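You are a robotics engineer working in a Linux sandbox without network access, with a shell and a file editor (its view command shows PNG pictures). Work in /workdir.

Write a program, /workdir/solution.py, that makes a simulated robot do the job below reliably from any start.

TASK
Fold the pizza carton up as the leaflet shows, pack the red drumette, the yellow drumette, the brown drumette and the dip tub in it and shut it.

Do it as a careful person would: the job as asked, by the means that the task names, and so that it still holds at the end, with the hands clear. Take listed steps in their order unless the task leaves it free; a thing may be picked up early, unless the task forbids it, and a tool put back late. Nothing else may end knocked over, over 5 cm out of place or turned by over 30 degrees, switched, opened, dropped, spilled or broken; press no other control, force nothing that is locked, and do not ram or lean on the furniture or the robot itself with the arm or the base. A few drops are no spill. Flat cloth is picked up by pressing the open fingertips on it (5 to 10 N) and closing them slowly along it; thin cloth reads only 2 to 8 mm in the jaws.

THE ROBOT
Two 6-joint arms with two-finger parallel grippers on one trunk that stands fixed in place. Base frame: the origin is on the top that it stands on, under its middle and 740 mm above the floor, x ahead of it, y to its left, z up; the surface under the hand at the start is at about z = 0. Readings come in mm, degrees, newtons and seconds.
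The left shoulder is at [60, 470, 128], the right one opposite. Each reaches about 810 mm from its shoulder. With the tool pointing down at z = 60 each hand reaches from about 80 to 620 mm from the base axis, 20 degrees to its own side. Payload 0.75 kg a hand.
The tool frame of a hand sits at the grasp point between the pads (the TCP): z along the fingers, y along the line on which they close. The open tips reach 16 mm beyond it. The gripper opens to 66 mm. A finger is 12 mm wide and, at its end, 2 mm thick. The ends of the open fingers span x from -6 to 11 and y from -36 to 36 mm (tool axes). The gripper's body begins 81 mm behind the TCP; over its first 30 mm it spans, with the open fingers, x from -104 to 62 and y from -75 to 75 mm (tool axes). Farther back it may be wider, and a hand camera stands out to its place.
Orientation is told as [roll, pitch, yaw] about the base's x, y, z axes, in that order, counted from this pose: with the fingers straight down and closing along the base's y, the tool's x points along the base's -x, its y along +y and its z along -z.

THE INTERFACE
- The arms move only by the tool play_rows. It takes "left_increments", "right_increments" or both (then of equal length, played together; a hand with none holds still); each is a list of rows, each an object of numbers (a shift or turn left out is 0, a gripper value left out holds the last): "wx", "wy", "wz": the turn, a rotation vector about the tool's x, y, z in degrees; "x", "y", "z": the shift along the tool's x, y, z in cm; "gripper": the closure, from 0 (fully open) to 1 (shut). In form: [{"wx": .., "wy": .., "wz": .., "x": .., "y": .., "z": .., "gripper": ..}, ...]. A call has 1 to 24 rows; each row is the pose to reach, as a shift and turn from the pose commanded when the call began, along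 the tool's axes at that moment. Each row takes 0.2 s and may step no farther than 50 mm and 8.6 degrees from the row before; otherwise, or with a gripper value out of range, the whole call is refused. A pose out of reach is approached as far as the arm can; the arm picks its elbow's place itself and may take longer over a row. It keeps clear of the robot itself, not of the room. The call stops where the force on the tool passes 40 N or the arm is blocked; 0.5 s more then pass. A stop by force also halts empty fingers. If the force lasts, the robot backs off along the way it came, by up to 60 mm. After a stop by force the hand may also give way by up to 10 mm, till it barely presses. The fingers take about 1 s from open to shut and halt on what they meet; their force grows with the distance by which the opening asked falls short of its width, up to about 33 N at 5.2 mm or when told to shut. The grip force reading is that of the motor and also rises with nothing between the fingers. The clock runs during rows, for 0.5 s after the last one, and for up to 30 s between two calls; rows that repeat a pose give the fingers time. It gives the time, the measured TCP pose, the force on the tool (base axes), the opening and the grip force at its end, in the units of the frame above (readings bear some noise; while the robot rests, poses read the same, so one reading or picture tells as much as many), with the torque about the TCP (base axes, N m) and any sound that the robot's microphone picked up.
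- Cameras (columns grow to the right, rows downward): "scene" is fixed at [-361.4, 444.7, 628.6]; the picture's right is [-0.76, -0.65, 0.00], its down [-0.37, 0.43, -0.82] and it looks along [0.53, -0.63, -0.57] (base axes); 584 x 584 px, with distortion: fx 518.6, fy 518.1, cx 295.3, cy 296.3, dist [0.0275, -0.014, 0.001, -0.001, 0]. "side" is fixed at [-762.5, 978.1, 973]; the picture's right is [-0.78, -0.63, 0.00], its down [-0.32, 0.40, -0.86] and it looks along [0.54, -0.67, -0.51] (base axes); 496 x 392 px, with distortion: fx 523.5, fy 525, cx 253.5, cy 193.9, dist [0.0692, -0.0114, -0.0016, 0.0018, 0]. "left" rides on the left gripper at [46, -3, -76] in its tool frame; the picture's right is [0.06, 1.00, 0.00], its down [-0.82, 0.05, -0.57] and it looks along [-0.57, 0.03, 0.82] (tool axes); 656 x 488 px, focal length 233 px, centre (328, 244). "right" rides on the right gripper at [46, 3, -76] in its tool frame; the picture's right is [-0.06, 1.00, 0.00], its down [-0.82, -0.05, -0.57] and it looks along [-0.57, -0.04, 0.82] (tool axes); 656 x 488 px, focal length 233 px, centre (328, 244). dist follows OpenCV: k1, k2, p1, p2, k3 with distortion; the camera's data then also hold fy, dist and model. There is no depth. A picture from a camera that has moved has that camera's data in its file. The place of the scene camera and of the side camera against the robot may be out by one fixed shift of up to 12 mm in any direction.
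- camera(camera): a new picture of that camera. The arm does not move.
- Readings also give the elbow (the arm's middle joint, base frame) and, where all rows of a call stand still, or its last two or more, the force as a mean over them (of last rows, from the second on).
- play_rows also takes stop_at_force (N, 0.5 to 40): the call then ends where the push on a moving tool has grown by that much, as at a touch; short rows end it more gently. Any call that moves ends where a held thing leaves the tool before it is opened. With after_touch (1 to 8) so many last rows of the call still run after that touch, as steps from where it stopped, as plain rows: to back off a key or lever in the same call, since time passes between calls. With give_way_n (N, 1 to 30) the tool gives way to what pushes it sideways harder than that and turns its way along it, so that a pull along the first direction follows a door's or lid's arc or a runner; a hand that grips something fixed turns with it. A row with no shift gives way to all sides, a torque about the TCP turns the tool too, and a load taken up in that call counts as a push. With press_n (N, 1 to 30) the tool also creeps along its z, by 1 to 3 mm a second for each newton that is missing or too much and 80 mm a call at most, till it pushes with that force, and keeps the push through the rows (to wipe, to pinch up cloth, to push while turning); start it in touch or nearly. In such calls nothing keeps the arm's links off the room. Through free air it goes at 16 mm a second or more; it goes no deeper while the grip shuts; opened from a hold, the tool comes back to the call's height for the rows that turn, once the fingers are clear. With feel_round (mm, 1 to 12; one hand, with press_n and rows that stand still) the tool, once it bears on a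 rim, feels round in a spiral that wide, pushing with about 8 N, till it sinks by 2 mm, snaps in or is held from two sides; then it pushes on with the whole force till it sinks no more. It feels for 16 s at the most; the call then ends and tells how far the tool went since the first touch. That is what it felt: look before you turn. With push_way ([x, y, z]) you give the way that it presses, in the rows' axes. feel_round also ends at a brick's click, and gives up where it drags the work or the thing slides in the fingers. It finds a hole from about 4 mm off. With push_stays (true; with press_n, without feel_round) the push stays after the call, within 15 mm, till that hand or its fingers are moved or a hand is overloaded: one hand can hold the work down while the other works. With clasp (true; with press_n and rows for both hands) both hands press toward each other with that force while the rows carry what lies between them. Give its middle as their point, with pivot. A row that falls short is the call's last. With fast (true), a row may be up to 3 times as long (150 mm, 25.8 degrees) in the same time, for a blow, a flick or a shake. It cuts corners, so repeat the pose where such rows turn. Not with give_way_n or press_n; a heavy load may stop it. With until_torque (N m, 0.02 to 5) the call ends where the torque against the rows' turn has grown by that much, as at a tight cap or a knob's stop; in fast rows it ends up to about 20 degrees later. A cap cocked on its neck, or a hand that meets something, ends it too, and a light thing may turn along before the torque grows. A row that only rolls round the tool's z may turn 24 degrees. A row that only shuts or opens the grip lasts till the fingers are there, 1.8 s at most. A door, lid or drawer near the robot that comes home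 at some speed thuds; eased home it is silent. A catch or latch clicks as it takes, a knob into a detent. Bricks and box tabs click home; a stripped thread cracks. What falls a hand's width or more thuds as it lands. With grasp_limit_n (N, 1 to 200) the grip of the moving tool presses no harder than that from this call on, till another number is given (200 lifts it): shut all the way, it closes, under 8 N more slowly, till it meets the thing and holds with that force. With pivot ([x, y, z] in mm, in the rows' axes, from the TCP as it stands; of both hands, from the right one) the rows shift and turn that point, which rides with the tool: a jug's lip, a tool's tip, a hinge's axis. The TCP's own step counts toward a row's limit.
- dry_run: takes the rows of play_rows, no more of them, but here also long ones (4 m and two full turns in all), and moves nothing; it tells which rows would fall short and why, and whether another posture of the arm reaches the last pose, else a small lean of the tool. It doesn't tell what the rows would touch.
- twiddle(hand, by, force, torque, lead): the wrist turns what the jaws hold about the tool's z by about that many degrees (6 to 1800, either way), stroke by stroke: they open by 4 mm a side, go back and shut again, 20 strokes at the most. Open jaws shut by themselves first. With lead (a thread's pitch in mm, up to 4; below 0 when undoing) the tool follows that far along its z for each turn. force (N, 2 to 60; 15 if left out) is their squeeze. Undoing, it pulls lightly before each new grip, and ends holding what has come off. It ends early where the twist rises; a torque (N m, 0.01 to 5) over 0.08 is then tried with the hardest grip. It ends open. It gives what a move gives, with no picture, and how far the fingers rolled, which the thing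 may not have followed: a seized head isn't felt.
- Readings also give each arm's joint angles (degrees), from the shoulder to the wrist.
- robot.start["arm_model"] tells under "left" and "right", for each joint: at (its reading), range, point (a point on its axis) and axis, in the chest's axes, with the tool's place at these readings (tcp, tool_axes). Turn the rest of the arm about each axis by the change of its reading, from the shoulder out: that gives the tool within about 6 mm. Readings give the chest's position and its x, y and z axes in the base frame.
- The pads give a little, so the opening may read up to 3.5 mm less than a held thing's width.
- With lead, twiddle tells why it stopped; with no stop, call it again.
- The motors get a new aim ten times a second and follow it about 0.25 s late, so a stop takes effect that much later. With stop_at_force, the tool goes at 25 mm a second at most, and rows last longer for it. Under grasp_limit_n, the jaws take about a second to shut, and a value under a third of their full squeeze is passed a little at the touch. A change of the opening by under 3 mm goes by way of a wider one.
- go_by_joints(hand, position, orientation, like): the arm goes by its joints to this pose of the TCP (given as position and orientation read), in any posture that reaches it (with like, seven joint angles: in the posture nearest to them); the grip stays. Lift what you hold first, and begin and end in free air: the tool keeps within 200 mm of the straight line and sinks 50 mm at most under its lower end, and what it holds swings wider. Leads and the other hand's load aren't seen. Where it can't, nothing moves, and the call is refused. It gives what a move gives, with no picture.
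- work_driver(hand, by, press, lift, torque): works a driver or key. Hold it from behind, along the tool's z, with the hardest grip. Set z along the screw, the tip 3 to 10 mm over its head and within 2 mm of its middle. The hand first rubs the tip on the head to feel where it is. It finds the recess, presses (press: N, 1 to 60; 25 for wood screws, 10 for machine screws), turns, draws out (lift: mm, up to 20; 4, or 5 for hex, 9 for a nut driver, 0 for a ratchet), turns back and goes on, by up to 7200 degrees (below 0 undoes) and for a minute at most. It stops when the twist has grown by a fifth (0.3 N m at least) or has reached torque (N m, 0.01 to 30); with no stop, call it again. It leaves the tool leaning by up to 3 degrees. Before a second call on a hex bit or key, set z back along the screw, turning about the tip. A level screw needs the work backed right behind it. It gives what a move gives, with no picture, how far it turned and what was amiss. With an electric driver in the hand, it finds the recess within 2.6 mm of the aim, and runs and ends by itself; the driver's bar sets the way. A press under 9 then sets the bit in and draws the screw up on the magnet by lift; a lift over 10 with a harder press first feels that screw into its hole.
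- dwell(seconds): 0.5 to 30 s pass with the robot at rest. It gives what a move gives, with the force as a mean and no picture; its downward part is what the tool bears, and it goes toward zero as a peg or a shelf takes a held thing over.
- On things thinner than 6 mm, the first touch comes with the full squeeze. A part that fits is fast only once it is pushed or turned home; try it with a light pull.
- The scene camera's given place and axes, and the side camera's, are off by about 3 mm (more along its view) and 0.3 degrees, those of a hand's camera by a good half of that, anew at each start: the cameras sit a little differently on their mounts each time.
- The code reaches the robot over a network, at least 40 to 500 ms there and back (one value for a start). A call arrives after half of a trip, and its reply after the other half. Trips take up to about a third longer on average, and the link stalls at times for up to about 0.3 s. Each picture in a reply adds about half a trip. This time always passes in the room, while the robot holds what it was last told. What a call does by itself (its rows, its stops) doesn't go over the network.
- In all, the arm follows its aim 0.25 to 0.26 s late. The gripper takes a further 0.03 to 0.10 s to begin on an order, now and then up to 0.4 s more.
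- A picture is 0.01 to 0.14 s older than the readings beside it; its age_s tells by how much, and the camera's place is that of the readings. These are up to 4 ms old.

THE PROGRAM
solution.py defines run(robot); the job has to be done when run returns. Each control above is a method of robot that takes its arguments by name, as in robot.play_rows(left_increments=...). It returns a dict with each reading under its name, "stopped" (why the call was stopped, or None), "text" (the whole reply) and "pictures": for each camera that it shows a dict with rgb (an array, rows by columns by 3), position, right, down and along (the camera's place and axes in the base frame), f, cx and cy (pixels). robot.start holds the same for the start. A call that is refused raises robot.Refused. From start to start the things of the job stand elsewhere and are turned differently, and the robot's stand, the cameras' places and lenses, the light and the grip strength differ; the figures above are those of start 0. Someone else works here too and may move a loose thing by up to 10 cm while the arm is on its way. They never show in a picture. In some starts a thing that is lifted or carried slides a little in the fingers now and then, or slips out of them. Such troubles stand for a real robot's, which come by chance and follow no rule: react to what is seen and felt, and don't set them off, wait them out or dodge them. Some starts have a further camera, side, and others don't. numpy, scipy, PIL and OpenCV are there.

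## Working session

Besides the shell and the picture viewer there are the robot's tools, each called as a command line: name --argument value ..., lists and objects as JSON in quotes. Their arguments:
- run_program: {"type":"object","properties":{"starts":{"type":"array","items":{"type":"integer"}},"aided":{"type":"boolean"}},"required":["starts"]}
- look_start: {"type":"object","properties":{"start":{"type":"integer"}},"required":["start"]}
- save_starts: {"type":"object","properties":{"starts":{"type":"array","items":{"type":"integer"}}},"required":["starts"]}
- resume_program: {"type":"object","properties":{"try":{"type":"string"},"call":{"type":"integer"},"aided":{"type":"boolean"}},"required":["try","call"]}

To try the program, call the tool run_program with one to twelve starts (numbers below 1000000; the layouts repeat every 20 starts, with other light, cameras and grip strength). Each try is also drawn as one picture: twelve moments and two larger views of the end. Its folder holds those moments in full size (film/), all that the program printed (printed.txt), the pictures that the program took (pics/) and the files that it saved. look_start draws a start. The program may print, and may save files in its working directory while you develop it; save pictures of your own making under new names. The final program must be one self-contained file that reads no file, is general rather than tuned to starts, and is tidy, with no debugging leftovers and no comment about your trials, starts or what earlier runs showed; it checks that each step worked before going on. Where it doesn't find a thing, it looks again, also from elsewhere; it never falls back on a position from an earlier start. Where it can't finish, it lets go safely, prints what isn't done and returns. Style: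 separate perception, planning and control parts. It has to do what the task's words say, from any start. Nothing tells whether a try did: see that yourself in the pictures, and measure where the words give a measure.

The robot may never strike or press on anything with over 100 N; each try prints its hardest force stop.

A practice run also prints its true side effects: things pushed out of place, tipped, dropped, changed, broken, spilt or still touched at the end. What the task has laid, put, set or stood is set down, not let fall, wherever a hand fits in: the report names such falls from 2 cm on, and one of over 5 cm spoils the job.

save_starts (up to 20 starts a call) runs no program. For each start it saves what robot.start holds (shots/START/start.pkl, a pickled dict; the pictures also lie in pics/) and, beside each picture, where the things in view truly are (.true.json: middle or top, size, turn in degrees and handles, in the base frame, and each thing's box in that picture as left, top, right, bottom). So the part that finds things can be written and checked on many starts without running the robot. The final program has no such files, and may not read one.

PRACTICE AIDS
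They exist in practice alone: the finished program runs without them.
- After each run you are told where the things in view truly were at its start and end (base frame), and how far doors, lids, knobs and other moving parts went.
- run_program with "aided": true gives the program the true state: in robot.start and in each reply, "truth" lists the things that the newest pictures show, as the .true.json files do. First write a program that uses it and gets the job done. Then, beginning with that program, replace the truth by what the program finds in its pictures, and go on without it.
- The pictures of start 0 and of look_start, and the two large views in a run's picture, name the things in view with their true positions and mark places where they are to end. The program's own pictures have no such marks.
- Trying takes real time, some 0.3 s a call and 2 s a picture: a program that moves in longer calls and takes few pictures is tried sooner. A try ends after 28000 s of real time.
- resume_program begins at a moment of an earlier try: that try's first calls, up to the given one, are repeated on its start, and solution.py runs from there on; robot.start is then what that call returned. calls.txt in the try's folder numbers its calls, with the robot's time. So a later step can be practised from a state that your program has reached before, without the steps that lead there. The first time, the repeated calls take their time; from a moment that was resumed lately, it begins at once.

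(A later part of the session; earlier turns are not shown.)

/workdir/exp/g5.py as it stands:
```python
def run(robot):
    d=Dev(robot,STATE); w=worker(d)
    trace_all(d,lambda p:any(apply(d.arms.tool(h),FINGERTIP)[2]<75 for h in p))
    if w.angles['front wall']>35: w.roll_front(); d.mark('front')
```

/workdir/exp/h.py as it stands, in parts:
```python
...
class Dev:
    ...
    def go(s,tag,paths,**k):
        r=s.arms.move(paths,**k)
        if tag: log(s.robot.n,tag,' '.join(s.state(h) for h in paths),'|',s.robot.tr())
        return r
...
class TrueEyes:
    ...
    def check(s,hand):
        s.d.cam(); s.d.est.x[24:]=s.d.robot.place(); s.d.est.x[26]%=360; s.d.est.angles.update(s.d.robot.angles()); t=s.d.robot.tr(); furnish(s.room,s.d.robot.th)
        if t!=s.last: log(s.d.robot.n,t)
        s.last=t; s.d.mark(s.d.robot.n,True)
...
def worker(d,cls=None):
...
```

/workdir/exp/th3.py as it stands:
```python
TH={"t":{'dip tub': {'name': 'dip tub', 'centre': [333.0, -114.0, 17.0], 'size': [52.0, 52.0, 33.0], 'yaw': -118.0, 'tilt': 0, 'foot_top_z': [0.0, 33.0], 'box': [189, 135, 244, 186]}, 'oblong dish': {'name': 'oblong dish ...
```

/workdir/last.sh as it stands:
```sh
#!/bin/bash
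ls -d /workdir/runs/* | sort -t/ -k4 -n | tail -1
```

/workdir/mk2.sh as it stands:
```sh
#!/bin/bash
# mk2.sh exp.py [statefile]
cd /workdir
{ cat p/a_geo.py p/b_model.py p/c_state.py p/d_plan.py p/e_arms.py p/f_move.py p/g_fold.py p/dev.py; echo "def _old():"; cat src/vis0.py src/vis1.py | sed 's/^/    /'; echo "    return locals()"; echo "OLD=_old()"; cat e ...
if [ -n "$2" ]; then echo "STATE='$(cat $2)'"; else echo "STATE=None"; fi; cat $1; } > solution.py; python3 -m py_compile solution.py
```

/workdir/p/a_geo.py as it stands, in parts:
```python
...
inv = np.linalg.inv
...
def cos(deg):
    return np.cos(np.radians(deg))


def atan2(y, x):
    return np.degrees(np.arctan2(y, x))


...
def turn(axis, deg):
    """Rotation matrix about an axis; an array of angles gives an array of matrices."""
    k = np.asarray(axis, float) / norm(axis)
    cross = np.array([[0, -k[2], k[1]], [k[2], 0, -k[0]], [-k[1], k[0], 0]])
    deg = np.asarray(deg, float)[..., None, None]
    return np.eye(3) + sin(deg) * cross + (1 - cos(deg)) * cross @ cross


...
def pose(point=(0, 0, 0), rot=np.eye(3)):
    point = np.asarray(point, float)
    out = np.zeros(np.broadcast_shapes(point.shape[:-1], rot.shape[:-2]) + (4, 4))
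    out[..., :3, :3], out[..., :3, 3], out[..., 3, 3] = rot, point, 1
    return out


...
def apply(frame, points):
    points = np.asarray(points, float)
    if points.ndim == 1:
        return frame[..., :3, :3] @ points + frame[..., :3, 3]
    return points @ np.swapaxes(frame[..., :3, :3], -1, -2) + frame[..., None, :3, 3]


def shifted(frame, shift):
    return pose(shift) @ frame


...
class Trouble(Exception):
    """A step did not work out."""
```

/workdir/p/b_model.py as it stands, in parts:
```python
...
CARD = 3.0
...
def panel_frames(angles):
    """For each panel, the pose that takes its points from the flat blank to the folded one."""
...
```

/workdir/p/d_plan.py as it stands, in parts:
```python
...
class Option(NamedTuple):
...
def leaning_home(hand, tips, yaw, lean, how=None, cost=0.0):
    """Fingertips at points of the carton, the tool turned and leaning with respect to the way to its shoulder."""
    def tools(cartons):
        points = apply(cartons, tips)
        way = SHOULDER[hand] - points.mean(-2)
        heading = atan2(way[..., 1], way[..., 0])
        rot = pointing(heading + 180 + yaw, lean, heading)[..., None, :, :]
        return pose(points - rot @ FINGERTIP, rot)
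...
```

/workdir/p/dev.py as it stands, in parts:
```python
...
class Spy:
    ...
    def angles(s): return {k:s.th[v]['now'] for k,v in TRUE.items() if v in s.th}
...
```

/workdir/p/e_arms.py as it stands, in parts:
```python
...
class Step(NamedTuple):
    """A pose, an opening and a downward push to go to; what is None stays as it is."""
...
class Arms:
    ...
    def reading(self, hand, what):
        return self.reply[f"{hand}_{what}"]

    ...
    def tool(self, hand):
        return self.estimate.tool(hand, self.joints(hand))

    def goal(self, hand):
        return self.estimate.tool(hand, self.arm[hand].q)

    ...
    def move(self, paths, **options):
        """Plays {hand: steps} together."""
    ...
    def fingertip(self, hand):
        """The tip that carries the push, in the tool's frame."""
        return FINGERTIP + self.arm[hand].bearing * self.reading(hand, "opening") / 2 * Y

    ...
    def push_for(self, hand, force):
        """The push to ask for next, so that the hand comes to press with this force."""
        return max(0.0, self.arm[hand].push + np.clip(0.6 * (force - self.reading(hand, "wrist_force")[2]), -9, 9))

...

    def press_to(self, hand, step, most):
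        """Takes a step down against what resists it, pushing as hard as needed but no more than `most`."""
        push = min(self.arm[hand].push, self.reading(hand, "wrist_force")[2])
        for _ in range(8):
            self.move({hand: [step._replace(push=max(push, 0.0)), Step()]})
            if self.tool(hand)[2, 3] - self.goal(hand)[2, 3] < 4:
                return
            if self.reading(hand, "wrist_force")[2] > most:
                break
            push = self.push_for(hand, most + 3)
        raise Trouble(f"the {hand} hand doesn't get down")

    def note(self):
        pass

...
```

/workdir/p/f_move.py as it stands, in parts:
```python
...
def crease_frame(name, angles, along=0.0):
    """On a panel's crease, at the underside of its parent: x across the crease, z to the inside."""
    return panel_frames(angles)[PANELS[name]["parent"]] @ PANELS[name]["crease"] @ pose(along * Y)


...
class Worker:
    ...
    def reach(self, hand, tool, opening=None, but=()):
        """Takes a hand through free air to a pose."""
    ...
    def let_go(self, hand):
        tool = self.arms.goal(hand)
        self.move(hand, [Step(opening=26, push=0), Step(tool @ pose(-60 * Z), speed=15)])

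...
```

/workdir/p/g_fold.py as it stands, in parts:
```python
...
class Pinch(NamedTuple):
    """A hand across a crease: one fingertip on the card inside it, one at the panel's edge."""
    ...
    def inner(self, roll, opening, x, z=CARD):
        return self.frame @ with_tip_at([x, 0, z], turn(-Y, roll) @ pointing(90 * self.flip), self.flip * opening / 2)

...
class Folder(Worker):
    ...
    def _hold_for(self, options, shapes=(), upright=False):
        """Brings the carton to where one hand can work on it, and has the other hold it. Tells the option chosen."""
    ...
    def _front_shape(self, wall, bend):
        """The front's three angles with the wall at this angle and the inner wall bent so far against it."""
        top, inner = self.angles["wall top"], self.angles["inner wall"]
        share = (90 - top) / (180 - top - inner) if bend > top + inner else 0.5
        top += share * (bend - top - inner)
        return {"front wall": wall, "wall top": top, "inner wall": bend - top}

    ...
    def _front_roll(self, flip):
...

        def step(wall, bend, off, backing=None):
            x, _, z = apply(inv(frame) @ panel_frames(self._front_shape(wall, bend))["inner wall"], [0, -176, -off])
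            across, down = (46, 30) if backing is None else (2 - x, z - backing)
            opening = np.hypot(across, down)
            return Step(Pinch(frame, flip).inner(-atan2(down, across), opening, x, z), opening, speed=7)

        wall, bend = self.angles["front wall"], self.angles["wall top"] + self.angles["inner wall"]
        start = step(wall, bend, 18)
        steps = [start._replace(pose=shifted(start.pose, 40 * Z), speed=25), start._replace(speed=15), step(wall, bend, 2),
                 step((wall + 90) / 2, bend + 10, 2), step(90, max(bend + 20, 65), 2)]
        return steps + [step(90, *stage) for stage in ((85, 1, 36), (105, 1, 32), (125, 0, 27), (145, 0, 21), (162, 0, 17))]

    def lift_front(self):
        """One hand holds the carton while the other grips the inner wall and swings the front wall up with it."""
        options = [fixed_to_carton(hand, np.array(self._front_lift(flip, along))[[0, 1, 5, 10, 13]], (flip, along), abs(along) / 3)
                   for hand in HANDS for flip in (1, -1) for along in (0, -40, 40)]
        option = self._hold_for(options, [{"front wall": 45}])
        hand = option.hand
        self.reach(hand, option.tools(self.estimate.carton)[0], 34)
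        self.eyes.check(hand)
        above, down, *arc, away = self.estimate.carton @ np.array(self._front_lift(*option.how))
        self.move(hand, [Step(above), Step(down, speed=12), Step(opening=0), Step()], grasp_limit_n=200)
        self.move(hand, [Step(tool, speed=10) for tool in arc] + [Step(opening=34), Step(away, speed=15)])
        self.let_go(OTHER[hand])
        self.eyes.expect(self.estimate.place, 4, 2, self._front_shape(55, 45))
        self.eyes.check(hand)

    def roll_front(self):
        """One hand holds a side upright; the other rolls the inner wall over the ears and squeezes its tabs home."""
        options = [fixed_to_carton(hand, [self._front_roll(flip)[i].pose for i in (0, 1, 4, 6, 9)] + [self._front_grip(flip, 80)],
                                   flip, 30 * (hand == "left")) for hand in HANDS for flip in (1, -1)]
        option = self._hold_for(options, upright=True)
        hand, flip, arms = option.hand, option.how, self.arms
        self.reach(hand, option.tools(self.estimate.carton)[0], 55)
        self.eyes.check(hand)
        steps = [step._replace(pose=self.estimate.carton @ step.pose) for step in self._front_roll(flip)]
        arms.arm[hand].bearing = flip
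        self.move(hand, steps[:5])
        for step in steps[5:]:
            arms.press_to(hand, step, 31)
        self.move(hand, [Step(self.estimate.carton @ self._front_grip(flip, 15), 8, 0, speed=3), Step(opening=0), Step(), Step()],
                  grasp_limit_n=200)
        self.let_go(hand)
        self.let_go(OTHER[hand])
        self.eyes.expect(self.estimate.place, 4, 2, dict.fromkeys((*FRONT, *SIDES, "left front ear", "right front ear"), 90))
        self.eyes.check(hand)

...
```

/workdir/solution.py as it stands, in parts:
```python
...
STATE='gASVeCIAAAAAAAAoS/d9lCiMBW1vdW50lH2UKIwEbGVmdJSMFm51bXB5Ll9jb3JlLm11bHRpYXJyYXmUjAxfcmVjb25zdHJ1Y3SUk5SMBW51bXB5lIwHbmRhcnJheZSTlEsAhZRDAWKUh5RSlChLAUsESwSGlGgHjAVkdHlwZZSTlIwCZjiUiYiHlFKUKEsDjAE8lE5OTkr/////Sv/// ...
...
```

resume_program --try "051_start3" --call 247 --aided true

```text
start 3: the program crashed; ended at 524 s after 27 calls; force stops 1, the hardest at 41 N; side effects: wing box front is still touched; wing box inner is still touched; wing box right side is still touched; picture: runs/052_start3/film.png
truly, at the start (base frame, mm): pizza carton middle [135.0, -239.0, 2.0], turned 179.0 degrees; red drumette middle [171.0, 93.0, 18.0], turned 101.0 degrees; pizza carton inside top [135.0, -241.0, 3.0], turned 179.0 degrees; yellow drumette middle [231.0, 108.0, 19.0], turned -77.0 degrees; brown drumette middle [290.0, 124.0, 18.0], turned 109.0 degrees; dip tub middle [333.0, -114.0, 17.0], turned -118.0 degrees; oblong dish middle [231.0, 108.0, 6.0], turned 105.0 degrees; pizza carton left front ear middle [252.0, -128.0, 2.0], turned to -0.0 degrees (shut 90.0, open 0.0); pizza carton inner wall middle [137.0, -74.0, 2.0], turned to 0.0 degrees (shut 90.0, open 0.0); pizza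 carton wall top middle [136.0, -101.0, 2.0], turned to -0.0 degrees (shut 90.0, open 0.0); pizza carton front wall middle [136.0, -129.0, 2.0], turned to -0.0 degrees (shut 90.0, open 0.0); pizza carton left side middle [251.0, -240.0, 2.0], turned to 0.0 degrees (shut 90.0, open 0.0); leaflet middle [551.0, -169.0, 133.0], turned -110.0 degrees; pizza carton left back ear middle [249.0, -351.0, 2.0], turned to 0.0 degrees (shut 90.0, open 0.0); pizza carton right front ear middle [21.0, -126.0, 2.0], turned to -0.0 degrees (shut 90.0, open 0.0); pizza carton back wall middle [134.0, -350.0, 2.0], turned to -0.0 degrees (shut 90.0, open 0.0)
truly, at the end (base frame, mm): pizza carton middle [214.0, -151.0, 2.0], turned 92.0 degrees; red drumette middle [171.0, 93.0, 18.0], turned 101.0 degrees; pizza carton inside top [212.0, -151.0, 4.0], turned 92.0 degrees; yellow drumette middle [231.0, 108.0, 19.0], turned -77.0 degrees; brown drumette middle [290.0, 124.0, 18.0], turned 109.0 degrees; dip tub middle [403.0, -135.0, 17.0], turned -110.0 degrees; pizza carton inner wall middle [284.0, -148.0, 68.0], turned to 48.8 degrees (shut 90.0, open 0.0); pizza carton wall top middle [305.0, -148.0, 53.0], turned to 17.2 degrees (shut 90.0, open 0.0); pizza carton front wall middle [303.0, -148.0, 26.0], turned to 83.6 degrees (shut 90.0, open 0.0); pizza carton right back ear middle [101.0, -62.0, 25.0], turned to -0.3 degrees (shut 90.0, open 0.0); pizza carton right side middle [211.0, -59.0, 26.0], turned to 90.9 degrees (shut 90.0, open 0.0); pizza carton right front ear middle [296.0, -86.0, 25.0], turned to 89.3 degrees (shut 90.0, open 0.0); pizza carton left front ear middle [300.0, -218.0, 34.0], turned to 88.4 degrees (shut 90.0, open 0.0); pizza carton back wall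 middle [103.0, -154.0, 2.0], turned to 0.1 degrees (shut 90.0, open 0.0); pizza carton left side middle [217.0, -249.0, 26.0], turned to 73.4 degrees (shut 90.0, open 0.0); pizza carton right lid wing middle [-8.0, -51.0, 2.0], turned to 0.3 degrees (shut 90.0, open 0.0)
truly, parts that move: pizza carton left front ear turns from 90 (shut) to 0 (open) degrees: -0 at the start, -0 to 130.4 on the way, 88.4 at the end; pizza carton inner wall turns from 90 (shut) to 0 (open) degrees: 0 at the start, -0.2 to 95.7 on the way, 48.8 at the end; pizza carton wall top turns from 90 (shut) to 0 (open) degrees: -0 at the start, -0.1 to 40.6 on the way, 17.2 at the end; pizza carton front wall turns from 90 (shut) to 0 (open) degrees: -0 at the start, -0.3 to 95.7 on the way, 83.6 at the end; pizza carton left side turns from 90 (shut) to 0 (open) degrees: 0 at the start, 0 to 83.7 on the way, 73.4 at the end; pizza carton left back ear turns from 90 (shut) to 0 (open) degrees: 0 at the start, -0.3 to 0 on the way, -0.3 at the end; pizza carton right front ear turns from 90 (shut) to 0 (open) degrees: -0 at the start, -0 to 135.6 on the way, 89.3 at the end; pizza carton back wall turns from 90 (shut) to 0 (open) degrees: -0 at the start, -0 to 0.5 on the way, 0.1 at the end
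Traceback (most recent call last):
  File "solution.py", line 1446, in run
    if w.angles['front wall']>35: w.roll_front(); d.mark('front')
                                  ~~~~~~~~~~~~^^
  File "solution.py", line 1144, in roll_front
    arms.press_to(hand, step, 31)
    ~~~~~~~~~~~~~^^^^^^^^^^^^^^^^
  File "solution.py", line 742, in press_to
    self.move({hand: [step._replace(push=max(push, 0.0)), Step()]})
    ~~~~~~~~~^^^^^^^^^^^^^^^^^^^^^^^^^^^^^^^^^^^^^^^^^^^^^^^^^^^^^^
  File "solution.py", line 1433, in move
    r=mv(paths,**k)
  File "solution.py", line 712, in move
    raise Trouble(self.reply["stopped"])
<run_path>.Trouble: stopped in row 2 (right hand): the force on the tool passed its limit at 41 N (the readings are from after the stop); the commanded pose is now the measured one
```

```bash
cd /workdir && cat $(./last.sh)/log.txt
```

```text
248 C[231 -150 2] y141 LS65 RS70 LFE68 RFE75 FW46 WT13 IW37
plan [216 -150 91] right 1 [97 55 25] 1.00
253 L[95 -2 25] e[-1 -2 -0] F[-1 1 5] o2.1 g29 p0 | C[232 -150 2] y142 LS65 RS76 LFE68 RFE75 FW46 WT13 IW37
254 L[74 -65 26] e[-0 0 1] F[4 -3 1] o1.8 g30 p0 | C[216 -150 2] y92 LS65 RS78 LFE68 RFE75 FW45 WT13 IW37
256 C[216 -150 2] y92 LS65 RS70 LFE68 RFE75 FW45 WT13 IW37
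plan stay right 1 [97 55 25] 1.00
258 C[216 -150 2] y92 RS70 RFE75 FW45 WT13 IW37
259 L[96 56 25] e[-1 1 -0] F[-3 0 6] o1.9 g29 p0 | C[215 -151 2] y92 RS76 RFE75 FW45 WT13 IW37
260 L[91 56 25] e[-0 1 -0] F[5 2 6] o1.5 g29 p7 | C[215 -150 2] y92 LS65 RS90 RFE87 FW44
262 C[215 -150 2] y92 RS90 LFE68 RFE87 FW44 WT13 IW37
263 R[-1 -77 55] e[-1 -2 -0] F[3 -7 0] o54.8 g0 p0 | C[215 -150 2] y92 LS66 RS90 LFE104 RFE89 FW85 WT20 IW53
264 R[-0 -69 54] e[-0 -1 5] F[2 -3 5] o47.5 g2 p0 | C[215 -150 2] y92 LS68 RS91 LFE112 RFE90 FW90 WT20 IW55
265 R[-0 -68 53] e[-0 0 4] F[2 -2 6] o47.3 g2 p9 | C[215 -150 2] y92 LS69 RS91 LFE114 RFE90 FW90 WT20 IW56
266 R[0 -68 52] e[-0 0 3] F[2 -2 9] o47.3 g2 p18 | C[215 -150 2] y92 LS69 RS91 LFE115 RFE91 FW91 WT21 IW57
267 R[0 -68 54] e[-0 0 14] F[-2 -1 22] o45.7 g5 p9 | C[215 -150 2] y92 LS70 RS90 LFE117 RFE108 FW91 WT22 IW58
268 R[0 -67 53] e[-0 1 13] F[-2 -1 18] o45.3 g4 p16 | C[215 -150 2] y92 LS72 RS90 LFE119 RFE111 FW91 WT23 IW59
269 R[0 -67 51] e[-0 1 12] F[1 -1 22] o45.0 g4 p25 | C[215 -150 2] y92 LS73 RS90 LFE121 RFE114 FW92 WT24 IW60
270 R[-0 -66 46] e[-0 2 6] F[2 -2 19] o45.0 g3 p32 | C[215 -150 2] y92 LS80 RS90 LFE127 RFE116 FW92 WT29 IW63
271 R[-0 -66 45] e[-1 2 5] F[5 -3 28] o45.2 g4 p41 | C[215 -150 1] y92 LS81 RS90 LFE128 RFE122 FW92 WT31 IW62
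272 R[-0 -66 44] e[-1 3 4] F[4 -2 26] o45.2 g4 p45 | C[215 -150 1] y92 LS82 RS90 LFE129 RFE125 FW92 WT32 IW62
273 R[-1 -66 43] e[-1 3 3] F[5 -1 28] o45.2 g4 p50 | C[215 -150 1] y92 LS84 RS90 LFE130 RFE136 FW92 WT33 IW62
```

```bash
cd /workdir
python3 - <<'E'
s=open('p/g_fold.py').read()
i=s.index("        def step(wall, bend, off"); j=s.index("    def lift_front")
s=s[:i]+'''        def step(wall, bend, off, backing=None):
            x, _, z = apply(inv(frame) @ panel_frames(self._front_shape(wall, bend))["inner wall"], [0, -176, -off])
            across, down = (46, 30) if backing is None else (3 + backing * cos(wall) - x, z - backing)
            opening = np.hypot(across, down)
            return Step(Pinch(frame, flip).inner(-atan2(down, across), opening, x, z), opening, speed=7)

        wall, bend = self.angles["front wall"], self.angles["wall top"] + self.angles["inner wall"]
        start = step(wall, bend, 18)
        steps = [start._replace(pose=shifted(start.pose, 40 * Z), speed=25), start._replace(speed=15), step(wall, bend, 2),
                 step((wall + 66) / 2, (bend + 85) / 2, 2), step(66, 90, 2)]
        return steps + [step(wall, bend, 1, backing) for wall, bend, backing in (
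            (66, 100, 30), (66, 108, 30), (67, 115, 30), (73, 117, 30), (78, 120, 30), (82, 124, 29), (85, 131, 27),
            (86, 140, 24), (87, 150, 20), (88, 163, 17))]

'''+s[j:]
s=s.replace("for i in (0, 1, 4, 6, 9)]","for i in (0, 1, 4, 9, 14)]").replace("arms.press_to(hand, step, 31)","arms.press_to(hand, step, 29)")
open('p/g_fold.py','w').write(s)
s=open('p/e_arms.py').read()
i=s.index("    def press_to("); j=s.index("    def note(self)")
s=s[:i]+'''    def press_to(self, hand, step, most):
        """Takes a short step down against what resists it, pushing as hard as needed but no more than `most`."""
        force = self.reading(hand, "wrist_force")[2]
        push = max(0.0, self.arm[hand].push - 3 - max(0.0, force - most + 10))
        for _ in range(8):
            self.move({hand: [step._replace(push=push), Step()]})
            if apply(self.tool(hand), self.fingertip(hand))[2] - apply(self.goal(hand), self.fingertip(hand))[2] < 4:
                return
            push = self.push_for(hand, most)
        raise Trouble(f"the {hand} hand doesn't get down")

'''+s[j:]
open('p/e_arms.py','w').write(s)
E
./mk2.sh exp/g5.py runs/051_start3/state_lift.txt
```

```text
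(no output)
```

resume_program --try "051_start3" --call 247 --aided true

```text
start 3: the program crashed; ended at 532 s after 35 calls; force stops 0; side effects: wing box inner is still touched; wing box right side is still touched; picture: runs/053_start3/film.png
truly, at the start (base frame, mm): pizza carton middle [135.0, -239.0, 2.0], turned 179.0 degrees; red drumette middle [171.0, 93.0, 18.0], turned 101.0 degrees; pizza carton inside top [135.0, -241.0, 3.0], turned 179.0 degrees; yellow drumette middle [231.0, 108.0, 19.0], turned -77.0 degrees; brown drumette middle [290.0, 124.0, 18.0], turned 109.0 degrees; dip tub middle [333.0, -114.0, 17.0], turned -118.0 degrees; oblong dish middle [231.0, 108.0, 6.0], turned 105.0 degrees; pizza carton left front ear middle [252.0, -128.0, 2.0], turned to -0.0 degrees (shut 90.0, open 0.0); pizza carton inner wall middle [137.0, -74.0, 2.0], turned to 0.0 degrees (shut 90.0, open 0.0); pizza carton wall top middle [136.0, -101.0, 2.0], turned to -0.0 degrees (shut 90.0, open 0.0); pizza carton front wall middle [136.0, -129.0, 2.0], turned to -0.0 degrees (shut 90.0, open 0.0); pizza carton left side middle [251.0, -240.0, 2.0], turned to 0.0 degrees (shut 90.0, open 0.0); leaflet middle [551.0, -169.0, 133.0], turned -110.0 degrees; pizza carton left back ear middle [249.0, -351.0, 2.0], turned to 0.0 degrees (shut 90.0, open 0.0); pizza carton right front ear middle [21.0, -126.0, 2.0], turned to -0.0 degrees (shut 90.0, open 0.0); pizza carton back wall middle [134.0, -350.0, 2.0], turned to -0.0 degrees (shut 90.0, open 0.0)
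truly, at the end (base frame, mm): pizza carton middle [215.0, -150.0, 1.0], turned 92.0 degrees; red drumette middle [171.0, 93.0, 18.0], turned 101.0 degrees; pizza carton inside top [213.0, -150.0, 3.0], turned 92.0 degrees; yellow drumette middle [231.0, 108.0, 19.0], turned -77.0 degrees; brown drumette middle [290.0, 124.0, 18.0], turned 109.0 degrees; dip tub middle [403.0, -135.0, 17.0], turned -110.0 degrees; pizza carton wall top middle [299.0, -147.0, 53.0], turned to 28.7 degrees (shut 90.0, open 0.0); pizza carton inner wall middle [275.0, -147.0, 49.0], turned to 77.2 degrees (shut 90.0, open 0.0); pizza carton front wall middle [301.0, -146.0, 26.0], turned to 90.6 degrees (shut 90.0, open 0.0); pizza carton right back ear middle [102.0, -63.0, 25.0], turned to -0.3 degrees (shut 90.0, open 0.0); pizza carton right side middle [212.0, -59.0, 26.0], turned to 90.6 degrees (shut 90.0, open 0.0); pizza carton right front ear middle [296.0, -85.0, 25.0], turned to 90.2 degrees (shut 90.0, open 0.0); pizza carton left front ear middle [282.0, -216.0, 24.0], turned to 130.9 degrees (shut 90.0, open 0.0); pizza carton back wall middle [104.0, -154.0, 2.0], turned to 0.1 degrees (shut 90.0, open 0.0); pizza carton left side middle [219.0, -240.0, 26.0], turned to 92.7 degrees (shut 90.0, open 0.0); pizza carton right lid wing middle [-8.0, -52.0, 2.0], turned to 0.3 degrees (shut 90.0, open 0.0)
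truly, parts that move: pizza carton left front ear turns from 90 (shut) to 0 (open) degrees: -0 at the start, -0 to 132.7 on the way, 130.9 at the end; pizza carton inner wall turns from 90 (shut) to 0 (open) degrees: 0 at the start, 0 to 77.2 on the way, 77.2 at the end; pizza carton wall top turns from 90 (shut) to 0 (open) degrees: -0 at the start, -0 to 28.7 on the way, 28.7 at the end; pizza carton front wall turns from 90 (shut) to 0 (open) degrees: -0 at the start, -0 to 90.6 on the way, 90.6 at the end; pizza carton left side turns from 90 (shut) to 0 (open) degrees: 0 at the start, 0 to 92.8 on the way, 92.7 at the end; pizza carton left back ear turns from 90 (shut) to 0 (open) degrees: 0 at the start, -0.3 to 0 on the way, -0.3 at the end; pizza carton right front ear turns from 90 (shut) to 0 (open) degrees: -0 at the start, -0 to 90.2 on the way, 90.2 at the end; pizza carton back wall turns from 90 (shut) to 0 (open) degrees: -0 at the start, -0 to 0.2 on the way, 0.1 at the end
Traceback (most recent call last):
  File "solution.py", line 1447, in run
    if w.angles['front wall']>35: w.roll_front(); d.mark('front')
                                  ~~~~~~~~~~~~^^
  File "solution.py", line 1145, in roll_front
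    arms.press_to(hand, step, 29)
    ~~~~~~~~~~~~~^^^^^^^^^^^^^^^^
  File "solution.py", line 747, in press_to
    raise Trouble(f"the {hand} hand doesn't get down")
<run_path>.Trouble: the right hand doesn't get down
```

```bash
cd /workdir && tail -n +10 $(./last.sh)/log.txt
```

```text
262 C[215 -150 2] y92 RS90 LFE68 RFE87 FW44 WT13 IW37
263 R[-1 -99 55] e[-1 -2 0] F[3 -7 1] o55.0 g0 p0 | C[215 -150 2] y92 LS66 RS90 LFE84 RFE88 FW68 WT22 IW60
264 R[1 -87 52] e[1 -1 5] F[-5 5 7] o45.3 g3 p0 | C[215 -150 2] y92 LS67 RS90 LFE88 RFE89 FW70 WT23 IW63
265 R[1 -87 51] e[0 -1 5] F[-2 1 13] o46.2 g5 p9 | C[215 -150 2] y92 LS67 RS90 LFE89 RFE89 FW70 WT23 IW64
266 R[1 -86 50] e[1 -0 3] F[-0 1 20] o47.1 g7 p18 | C[215 -150 2] y92 LS68 RS90 LFE90 RFE89 FW70 WT23 IW65
267 R[1 -84 51] e[0 2 7] F[1 -2 16] o45.0 g6 p14 | C[215 -150 2] y92 LS68 RS90 LFE96 RFE89 FW74 WT23 IW66
268 R[1 -82 50] e[1 3 6] F[2 -1 18] o44.5 g8 p22 | C[215 -150 2] y92 LS69 RS90 LFE98 RFE89 FW74 WT23 IW67
269 R[1 -81 49] e[1 4 5] F[2 2 19] o44.5 g7 p29 | C[215 -150 2] y92 LS70 RS91 LFE101 RFE89 FW75 WT23 IW68
270 R[1 -80 48] e[1 5 4] F[2 3 21] o45.3 g8 p35 | C[215 -150 2] y92 LS71 RS91 LFE102 RFE89 FW76 WT23 IW69
271 R[1 -80 47] e[1 6 3] F[0 3 22] o45.5 g9 p40 | C[215 -150 2] y92 LS71 RS91 LFE104 RFE89 FW77 WT23 IW70
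272 R[1 -74 43] e[1 10 1] F[1 4 20] o45.3 g9 p33 | C[215 -150 2] y92 LS77 RS91 LFE117 RFE89 FW83 WT24 IW73
273 R[0 -69 35] e[0 11 -5] F[3 4 18] o45.3 g8 p30 | C[215 -150 2] y92 LS92 RS91 LFE133 RFE90 FW90 WT28 IW77
274 R[0 -69 38] e[0 8 0] F[2 2 20] o42.3 g6 p27 | C[215 -150 2] y92 LS93 RS91 LFE133 RFE90 FW90 WT28 IW77
275 R[0 -69 40] e[0 5 5] F[2 0 22] o41.9 g5 p22 | C[215 -150 2] y92 LS93 RS91 LFE132 RFE90 FW90 WT28 IW77
276 R[0 -69 40] e[0 5 5] F[2 0 24] o41.9 g5 p26 | C[215 -150 2] y92 LS93 RS91 LFE132 RFE90 FW90 WT28 IW77
277 R[0 -69 40] e[0 5 5] F[1 2 24] o42.0 g5 p30 | C[215 -150 1] y92 LS93 RS91 LFE132 RFE90 FW91 WT28 IW77
278 R[0 -69 40] e[0 5 5] F[1 -1 31] o41.7 g6 p32 | C[215 -150 1] y92 LS93 RS91 LFE132 RFE90 FW91 WT28 IW77
279 R[0 -69 40] e[0 5 5] F[4 -0 29] o41.8 g5 p31 | C[215 -150 1] y92 LS93 RS91 LFE132 RFE90 FW91 WT28 IW77
280 R[0 -69 40] e[0 6 5] F[3 -0 28] o41.7 g4 p31 | C[215 -150 1] y92 LS93 RS91 LFE131 RFE90 FW91 WT29 IW77
281 R[0 -69 40] e[0 6 5] F[2 -1 28] o41.4 g4 p31 | C[215 -150 1] y92 LS93 RS91 LFE131 RFE90 FW91 WT29 IW77
282 R[0 -69 40] e[0 6 5] F[2 -2 28] o41.7 g4 p32 | C[215 -150 1] y92 LS93 RS91 LFE131 RFE90 FW91 WT29 IW77
```

```bash
cd /workdir && python3 - <<'E'
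s=open('p/g_fold.py').read()
i=s.index("                 step((wall + 66) / 2"); j=s.index("    def lift_front")
s=s[:i]+'''                 step((wall + 82) / 2, (bend + 75) / 2, 2), step(82, 78, 2)]
        return steps + [step(wall, bend, 1, backing) for wall, bend, backing in (
            (83, 92, 32), (84, 102, 32), (84, 112, 31), (85, 122, 29), (85, 132, 27), (86, 142, 24), (87, 152, 20), (88, 163, 17))]

'''+s[j:]
s=s.replace("for i in (0, 1, 4, 9, 14)]","for i in (0, 1, 4, 8, 12)]")
s=s.replace("""        for step in steps[5:]:
            arms.press_to(hand, step, 29)
""","""        for _ in range(5):
            if all(arms.press_to(hand, step, 28) for step in steps[6:]):
                break
            self.move(hand, [steps[5]._replace(push=0, speed=3), Step()])
        else:
            raise Trouble("an ear is in the inner wall's way")
""")
open('p/g_fold.py','w').write(s)
s=open('p/e_arms.py').read()
s=s.replace("""< 4:
                return
            push = self.push_for(hand, most)
        raise Trouble(f"the {hand} hand doesn't get down")
""","""< 4:
                return True
            if self.reading(hand, "wrist_force")[2] > most - 2:
                break
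            push = self.push_for(hand, most + 4)
        return False
""").replace("but no more than `most`.","up to `most`. Tells if it got there.")
open('p/e_arms.py','w').write(s)
E
sed -i 's/for h in p))/for h in p),("L","RFE","FW","WT","IW"))/' exp/g5.py
./mk2.sh exp/g5.py runs/051_start3/state_lift.txt
```

```text
(no output)
```

resume_program --try "051_start3" --call 247 --aided true

```text
start 3: the program crashed; ended at 527 s after 32 calls; force stops 0; side effects: wing box front is still touched; wing box right side is still touched; picture: runs/054_start3/film.png
truly, at the start (base frame, mm): pizza carton middle [135.0, -239.0, 2.0], turned 179.0 degrees; red drumette middle [171.0, 93.0, 18.0], turned 101.0 degrees; pizza carton inside top [135.0, -241.0, 3.0], turned 179.0 degrees; yellow drumette middle [231.0, 108.0, 19.0], turned -77.0 degrees; brown drumette middle [290.0, 124.0, 18.0], turned 109.0 degrees; dip tub middle [333.0, -114.0, 17.0], turned -118.0 degrees; oblong dish middle [231.0, 108.0, 6.0], turned 105.0 degrees; pizza carton left front ear middle [252.0, -128.0, 2.0], turned to -0.0 degrees (shut 90.0, open 0.0); pizza carton inner wall middle [137.0, -74.0, 2.0], turned to 0.0 degrees (shut 90.0, open 0.0); pizza carton wall top middle [136.0, -101.0, 2.0], turned to -0.0 degrees (shut 90.0, open 0.0); pizza carton front wall middle [136.0, -129.0, 2.0], turned to -0.0 degrees (shut 90.0, open 0.0); pizza carton left side middle [251.0, -240.0, 2.0], turned to 0.0 degrees (shut 90.0, open 0.0); leaflet middle [551.0, -169.0, 133.0], turned -110.0 degrees; pizza carton left back ear middle [249.0, -351.0, 2.0], turned to 0.0 degrees (shut 90.0, open 0.0); pizza carton right front ear middle [21.0, -126.0, 2.0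], turned to -0.0 degrees (shut 90.0, open 0.0); pizza carton back wall middle [134.0, -350.0, 2.0], turned to -0.0 degrees (shut 90.0, open 0.0)
truly, at the end (base frame, mm): pizza carton middle [211.0, -152.0, 2.0], turned 90.0 degrees; red drumette middle [171.0, 93.0, 18.0], turned 101.0 degrees; pizza carton inside top [209.0, -152.0, 3.0], turned 90.0 degrees; yellow drumette middle [231.0, 108.0, 19.0], turned -77.0 degrees; brown drumette middle [290.0, 124.0, 18.0], turned 109.0 degrees; dip tub middle [402.0, -133.0, 17.0], turned -112.0 degrees; pizza carton front wall middle [307.0, -151.0, 24.0], turned to 66.8 degrees (shut 90.0, open 0.0); pizza carton wall top middle [317.0, -151.0, 49.0], turned to 13.9 degrees (shut 90.0, open 0.0); pizza carton inner wall middle [303.0, -151.0, 71.0], turned to 46.4 degrees (shut 90.0, open 0.0); pizza carton right back ear middle [100.0, -61.0, 25.0], turned to -0.3 degrees (shut 90.0, open 0.0); pizza carton right side middle [210.0, -60.0, 26.0], turned to 90.8 degrees (shut 90.0, open 0.0); pizza carton right front ear middle [294.0, -89.0, 25.0], turned to 88.6 degrees (shut 90.0, open 0.0); pizza carton left front ear middle [300.0, -224.0, 34.0], turned to 79.9 degrees (shut 90.0, open 0.0); pizza carton back wall middle [100.0, -153.0, 2.0], turned to 0.1 degrees (shut 90.0, open 0.0); pizza carton left side middle [212.0, -251.0, 24.0], turned to 69.6 degrees (shut 90.0, open 0.0); pizza carton right lid wing middle [-10.0, -48.0, 2.0], turned to 0.4 degrees (shut 90.0, open 0.0)
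truly, parts that move: pizza carton left front ear turns from 90 (shut) to 0 (open) degrees: -0 at the start, -0 to 128.5 on the way, 79.9 at the end; pizza carton inner wall turns from 90 (shut) to 0 (open) degrees: 0 at the start, 0 to 75.2 on the way, 46.4 at the end; pizza carton wall top turns from 90 (shut) to 0 (open) degrees: -0 at the start, -0 to 30.9 on the way, 13.9 at the end; pizza carton front wall turns from 90 (shut) to 0 (open) degrees: -0 at the start, -0 to 91.9 on the way, 66.8 at the end; pizza carton left side turns from 90 (shut) to 0 (open) degrees: 0 at the start, 0 to 83.4 on the way, 69.6 at the end; pizza carton left back ear turns from 90 (shut) to 0 (open) degrees: 0 at the start, -0.3 to 0 on the way, -0.3 at the end; pizza carton right front ear turns from 90 (shut) to 0 (open) degrees: -0 at the start, -0 to 126.6 on the way, 88.6 at the end; pizza carton back wall turns from 90 (shut) to 0 (open) degrees: -0 at the start, -0.3 to 0.2 on the way, 0.1 at the end
Traceback (most recent call last):
  File "solution.py", line 1452, in run
    if w.angles['front wall']>35: w.roll_front(); d.mark('front')
                                  ~~~~~~~~~~~~^^
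  File "solution.py", line 1146, in roll_front
    if all(arms.press_to(hand, step, 28) for step in steps[6:]):
       ~~~^^^^^^^^^^^^^^^^^^^^^^^^^^^^^^^^^^^^^^^^^^^^^^^^^^^^^
  File "solution.py", line 1146, in <genexpr>
    if all(arms.press_to(hand, step, 28) for step in steps[6:]):
           ~~~~~~~~~~~~~^^^^^^^^^^^^^^^^
  File "solution.py", line 743, in press_to
    self.move({hand: [step._replace(push=push), Step()]})
    ~~~~~~~~~^^^^^^^^^^^^^^^^^^^^^^^^^^^^^^^^^^^^^^^^^^^^
  File "solution.py", line 1439, in move
    r=mv(paths,**k)
  File "solution.py", line 712, in move
    raise Trouble(self.reply["stopped"])
<run_path>.Trouble: stopped in row 2 (right hand): the held thing left the tool; the commanded pose is now the measured one
```

```bash
cd /workdir && tail -n +10 $(./last.sh)/log.txt
```

```text
262 C[214 -150 2] y92 RS90 LFE68 RFE87 FW44 WT13 IW37
263 R[-0 -85 56] e[-0 -3 1] F[4 -7 1] o54.9 g0 p0 | LS65 LFE97 RFE89 FW81 WT20 IW54
264 R[0 -72 53] e[0 1 11] F[-2 -0 11] o46.5 g4 p0 | LS68 LFE112 RFE90 FW90 WT20 IW57
265 R[0 -71 52] e[0 2 10] F[-2 1 10] o46.3 g3 p9 | LS70 LFE115 RFE90 FW90 WT20 IW58
266 R[0 -71 51] e[0 2 8] F[-0 0 17] o46.7 g5 p18 | LS70 LFE116 RFE92 FW91 WT21 IW59
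267 R[0 -70 50] e[0 2 7] F[2 0 18] o46.8 g5 p27 | LS72 LFE118 RFE97 FW91 WT22 IW60
268 R[0 -69 48] e[0 4 6] F[1 -0 22] o46.9 g5 p36 | LS73 LFE120 RFE111 FW91 WT24 IW60
269 R[-0 -69 43] e[-0 4 0] F[5 -1 20] o46.5 g4 p41 | LS80 LFE127 RFE114 FW92 WT28 IW63
270 R[-0 -68 44] e[-0 4 5] F[3 -3 31] o45.0 g6 p36 | LS81 LFE128 RFE127 FW92 WT31 IW62
271 R[-1 -74 47] e[-1 -0 1] F[-5 4 2] o47.8 g0 p0 | LS76 LFE100 RFE89 FW81 WT26 IW65
272 R[-0 -73 49] e[-1 -0 6] F[-0 -2 6] o46.6 g2 p0 | LS76 LFE102 RFE89 FW84 WT23 IW68
273 R[-0 -71 46] e[-1 2 4] F[1 -1 9] o46.6 g3 p9 | LS78 LFE106 RFE90 FW87 WT23 IW69
274 R[0 -68 45] e[0 4 6] F[-0 2 11] o45.2 g7 p6 | LS80 LFE111 RFE90 FW90 WT23 IW72
275 R[0 -69 45] e[0 4 6] F[1 1 12] o44.9 g6 p15 | LS81 LFE111 RFE90 FW89 WT23 IW73
276 R[0 -68 43] e[0 4 4] F[0 3 14] o45.2 g6 p24 | LS82 LFE112 RFE90 FW90 WT23 IW75
277 R[0 -68 42] e[0 5 3] F[1 1 18] o45.2 g6 p33 | LS83 LFE113 RFE90 FW91 WT24 IW75
278 R[-9 -72 25] e[-8 1 -10] F[-1 -3 1] o40.8 g3 p30 | LS71 LFE84 RFE89 FW74 WT17 IW49
```

```bash
cd /workdir
cat > exp/g6.py <<'E'
def run(robot):
    d=Dev(robot,STATE); w=worker(d)
    name='left side'; fr=crease_frame(name,{})
    def tip(a,off): return apply(fr@pose(CARD/2*Z,turn(-Y,a)),[38,0,-off-1.5])
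    arc=np.array([tip(70,25)+50*Z,tip(70,25)]+[tip(a,2) for a in (80,100,120,135,145,155,162,168,174)])
    op=w._hold_for([leaning_home('right',arc[[0,1,5,10]],yaw,lean,(yaw,lean)) for yaw in(-90,-45,0,45,90) for lean in(0,20)])
    w.reach('right',op.tools(d.est.carton)[0],0); w.eyes.check('right')
    T=leaning_home('right',arc,*op.how).tools(d.est.carton)
    for i,t in enumerate(T): d.go('s',{'right':[Step(t,push=0 if i<4 else min(4*(i-3),20),speed=8),Step()]})
    for t in T[::-1][2:]: d.go('s',{'right':[Step(t,push=0,speed=8),Step()]})
    w.let_go('left'); w.eyes.check('right')
E
./mk2.sh exp/g6.py runs/041_start3/state_sides.txt
```

```text
(no output)
```

resume_program --try "041_start3" --call 106 --aided true

```text
start 3: the program crashed; ended at 228 s after 24 calls; force stops 1, the hardest at 44 N; side effects: wing box right side is still touched; wing box left side is still touched; picture: runs/055_start3/film.png
truly, at the start (base frame, mm): pizza carton middle [135.0, -239.0, 2.0], turned 179.0 degrees; red drumette middle [171.0, 93.0, 18.0], turned 101.0 degrees; pizza carton inside top [135.0, -241.0, 3.0], turned 179.0 degrees; yellow drumette middle [231.0, 108.0, 19.0], turned -77.0 degrees; brown drumette middle [290.0, 124.0, 18.0], turned 109.0 degrees; dip tub middle [333.0, -114.0, 17.0], turned -118.0 degrees; oblong dish middle [231.0, 108.0, 6.0], turned 105.0 degrees; pizza carton left front ear middle [252.0, -128.0, 2.0], turned to -0.0 degrees (shut 90.0, open 0.0); pizza carton inner wall middle [137.0, -74.0, 2.0], turned to 0.0 degrees (shut 90.0, open 0.0); pizza carton wall top middle [136.0, -101.0, 2.0], turned to -0.0 degrees (shut 90.0, open 0.0); pizza carton front wall middle [136.0, -129.0, 2.0],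 turned to -0.0 degrees (shut 90.0, open 0.0); pizza carton left side middle [251.0, -240.0, 2.0], turned to 0.0 degrees (shut 90.0, open 0.0); leaflet middle [551.0, -169.0, 133.0], turned -110.0 degrees; pizza carton left back ear middle [249.0, -351.0, 2.0], turned to 0.0 degrees (shut 90.0, open 0.0); pizza carton right front ear middle [21.0, -126.0, 2.0], turned to -0.0 degrees (shut 90.0, open 0.0); pizza carton back wall middle [134.0, -350.0, 2.0], turned to -0.0 degrees (shut 90.0, open 0.0)
truly, at the end (base frame, mm): pizza carton middle [183.0, -214.0, 2.0], turned 160.0 degrees; red drumette middle [171.0, 93.0, 18.0], turned 101.0 degrees; pizza carton inside top [182.0, -215.0, 3.0], turned 160.0 degrees; yellow drumette middle [231.0, 108.0, 19.0], turned -77.0 degrees; brown drumette middle [290.0, 124.0, 18.0], turned 109.0 degrees; dip tub middle [351.0, -121.0, 17.0], turned -116.0 degrees; pizza carton left side middle [250.0, -238.0, 16.0], turned to 144.5 degrees (shut 90.0, open 0.0); pizza carton right front ear middle [130.0, -75.0, 25.0], turned to -0.1 degrees (shut 90.0, open 0.0); pizza carton right side middle [91.0, -180.0, 25.0], turned to 76.1 degrees (shut 90.0, open 0.0); pizza carton left back ear middle [218.0, -342.0, 24.0], turned to -21.6 degrees (shut 90.0, open 0.0); pizza carton left front ear middle [294.0, -137.0, 24.0], turned to -21.4 degrees (shut 90.0, open 0.0); pizza carton front wall middle [221.0, -110.0, 2.0], turned to 0.0 degrees (shut 90.0, open 0.0); pizza carton wall top middle [230.0, -84.0, 2.0], turned to -0.1 degrees (shut 90.0, open 0.0); pizza carton back wall middle [144.0, -318.0, 2.0], turned to 0.0 degrees (shut 90.0, open 0.0); pizza carton inner wall middle [239.0, -59.0, 2.0], turned to -0.0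 degrees (shut 90.0, open 0.0); pizza carton right back ear middle [53.0, -284.0, 25.0], turned to -0.3 degrees (shut 90.0, open 0.0)
truly, parts that move: pizza carton left front ear turns from 90 (shut) to 0 (open) degrees: -0 at the start, -21.5 to 3.5 on the way, -21.4 at the end; pizza carton inner wall turns from 90 (shut) to 0 (open) degrees: 0 at the start, 0 to 0 on the way, -0 at the end; pizza carton wall top turns from 90 (shut) to 0 (open) degrees: -0 at the start, -0.1 to -0 on the way, -0.1 at the end; pizza carton front wall turns from 90 (shut) to 0 (open) degrees: -0 at the start, -0 to 0.3 on the way, 0 at the end; pizza carton left side turns from 90 (shut) to 0 (open) degrees: 0 at the start, 0 to 144.6 on the way, 144.5 at the end; pizza carton left back ear turns from 90 (shut) to 0 (open) degrees: 0 at the start, -21.8 to 0 on the way, -21.6 at the end; pizza carton right front ear turns from 90 (shut) to 0 (open) degrees: -0 at the start, -0.1 to -0 on the way, -0.1 at the end; pizza carton back wall turns from 90 (shut) to 0 (open) degrees: -0 at the start, -0.2 to 0.3 on the way, 0 at the end
Traceback (most recent call last):
  File "solution.py", line 1457, in run
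    for i,t in enumerate(T): d.go('s',{'right':[Step(t,push=0 if i<4 else min(4*(i-3),20),speed=8),Step()]})
                             ~~~~^^^^^^^^^^^^^^^^^^^^^^^^^^^^^^^^^^^^^^^^^^^^^^^^^^^^^^^^^^^^^^^^^^^^^^^^^^^
  File "solution.py", line 1387, in go
    r=s.arms.move(paths,**k)
  File "solution.py", line 712, in move
    raise Trouble(self.reply["stopped"])
<run_path>.Trouble: stopped in row 2 (right hand): the force on the tool passed its limit at 44 N (the readings are from after the stop); the commanded pose is now the measured one
```

```bash
cd /workdir && cat $(./last.sh)/log.txt
```

```text
107 C[98 -213 2] y180 LS70 RS69
plan [188 -212 160] right (-45, 0) [97 0 25] 1.00
114 C[184 -213 2] y161 LS72 RS69 LFE3
plan stay right (-90, 0) [97 -55 25] 1.00
121 C[185 -213 2] y161 LS72 RS76 LFE2
122 s R[-130 1 77] e[-1 1 -1] F[1 1 -0] o0.2 g22 | C[185 -213 2] y161 LS72 RS76 LFE2
123 s R[-130 -0 29] e[-0 -0 1] F[-1 0 2] o0.2 g23 | C[185 -213 2] y161 LS72 RS76 LFE2
124 s R[-103 1 38] e[-2 1 -0] F[-4 -4 -1] o0.2 g23 | C[185 -213 3] y161 t1 LS89 RS77
125 s R[-90 1 40] e[-2 1 0] F[-3 -4 -1] o0.2 g22 | C[185 -213 2] y161 LS103 RS76
126 s R[-78 2 35] e[-3 2 -1] F[-5 -4 2] o0.2 g23 | C[184 -213 2] y161 LS122 RS76
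127 s R[-70 2 31] e[-3 2 -0] F[-4 -3 5] o0.2 g23 | C[184 -213 2] y161 LS135 RS76
128 s R[-68 2 28] e[-5 2 2] F[-6 3 16] o0.2 g23 | C[184 -213 2] y161 LS140 RS76 LFE-5 LBE-5
129 s R[-66 2 25] e[-7 2 5] F[-8 5 24] o0.2 g23 | C[184 -213 1] y161 LS144 RS76 LFE-14 LBE-14
```

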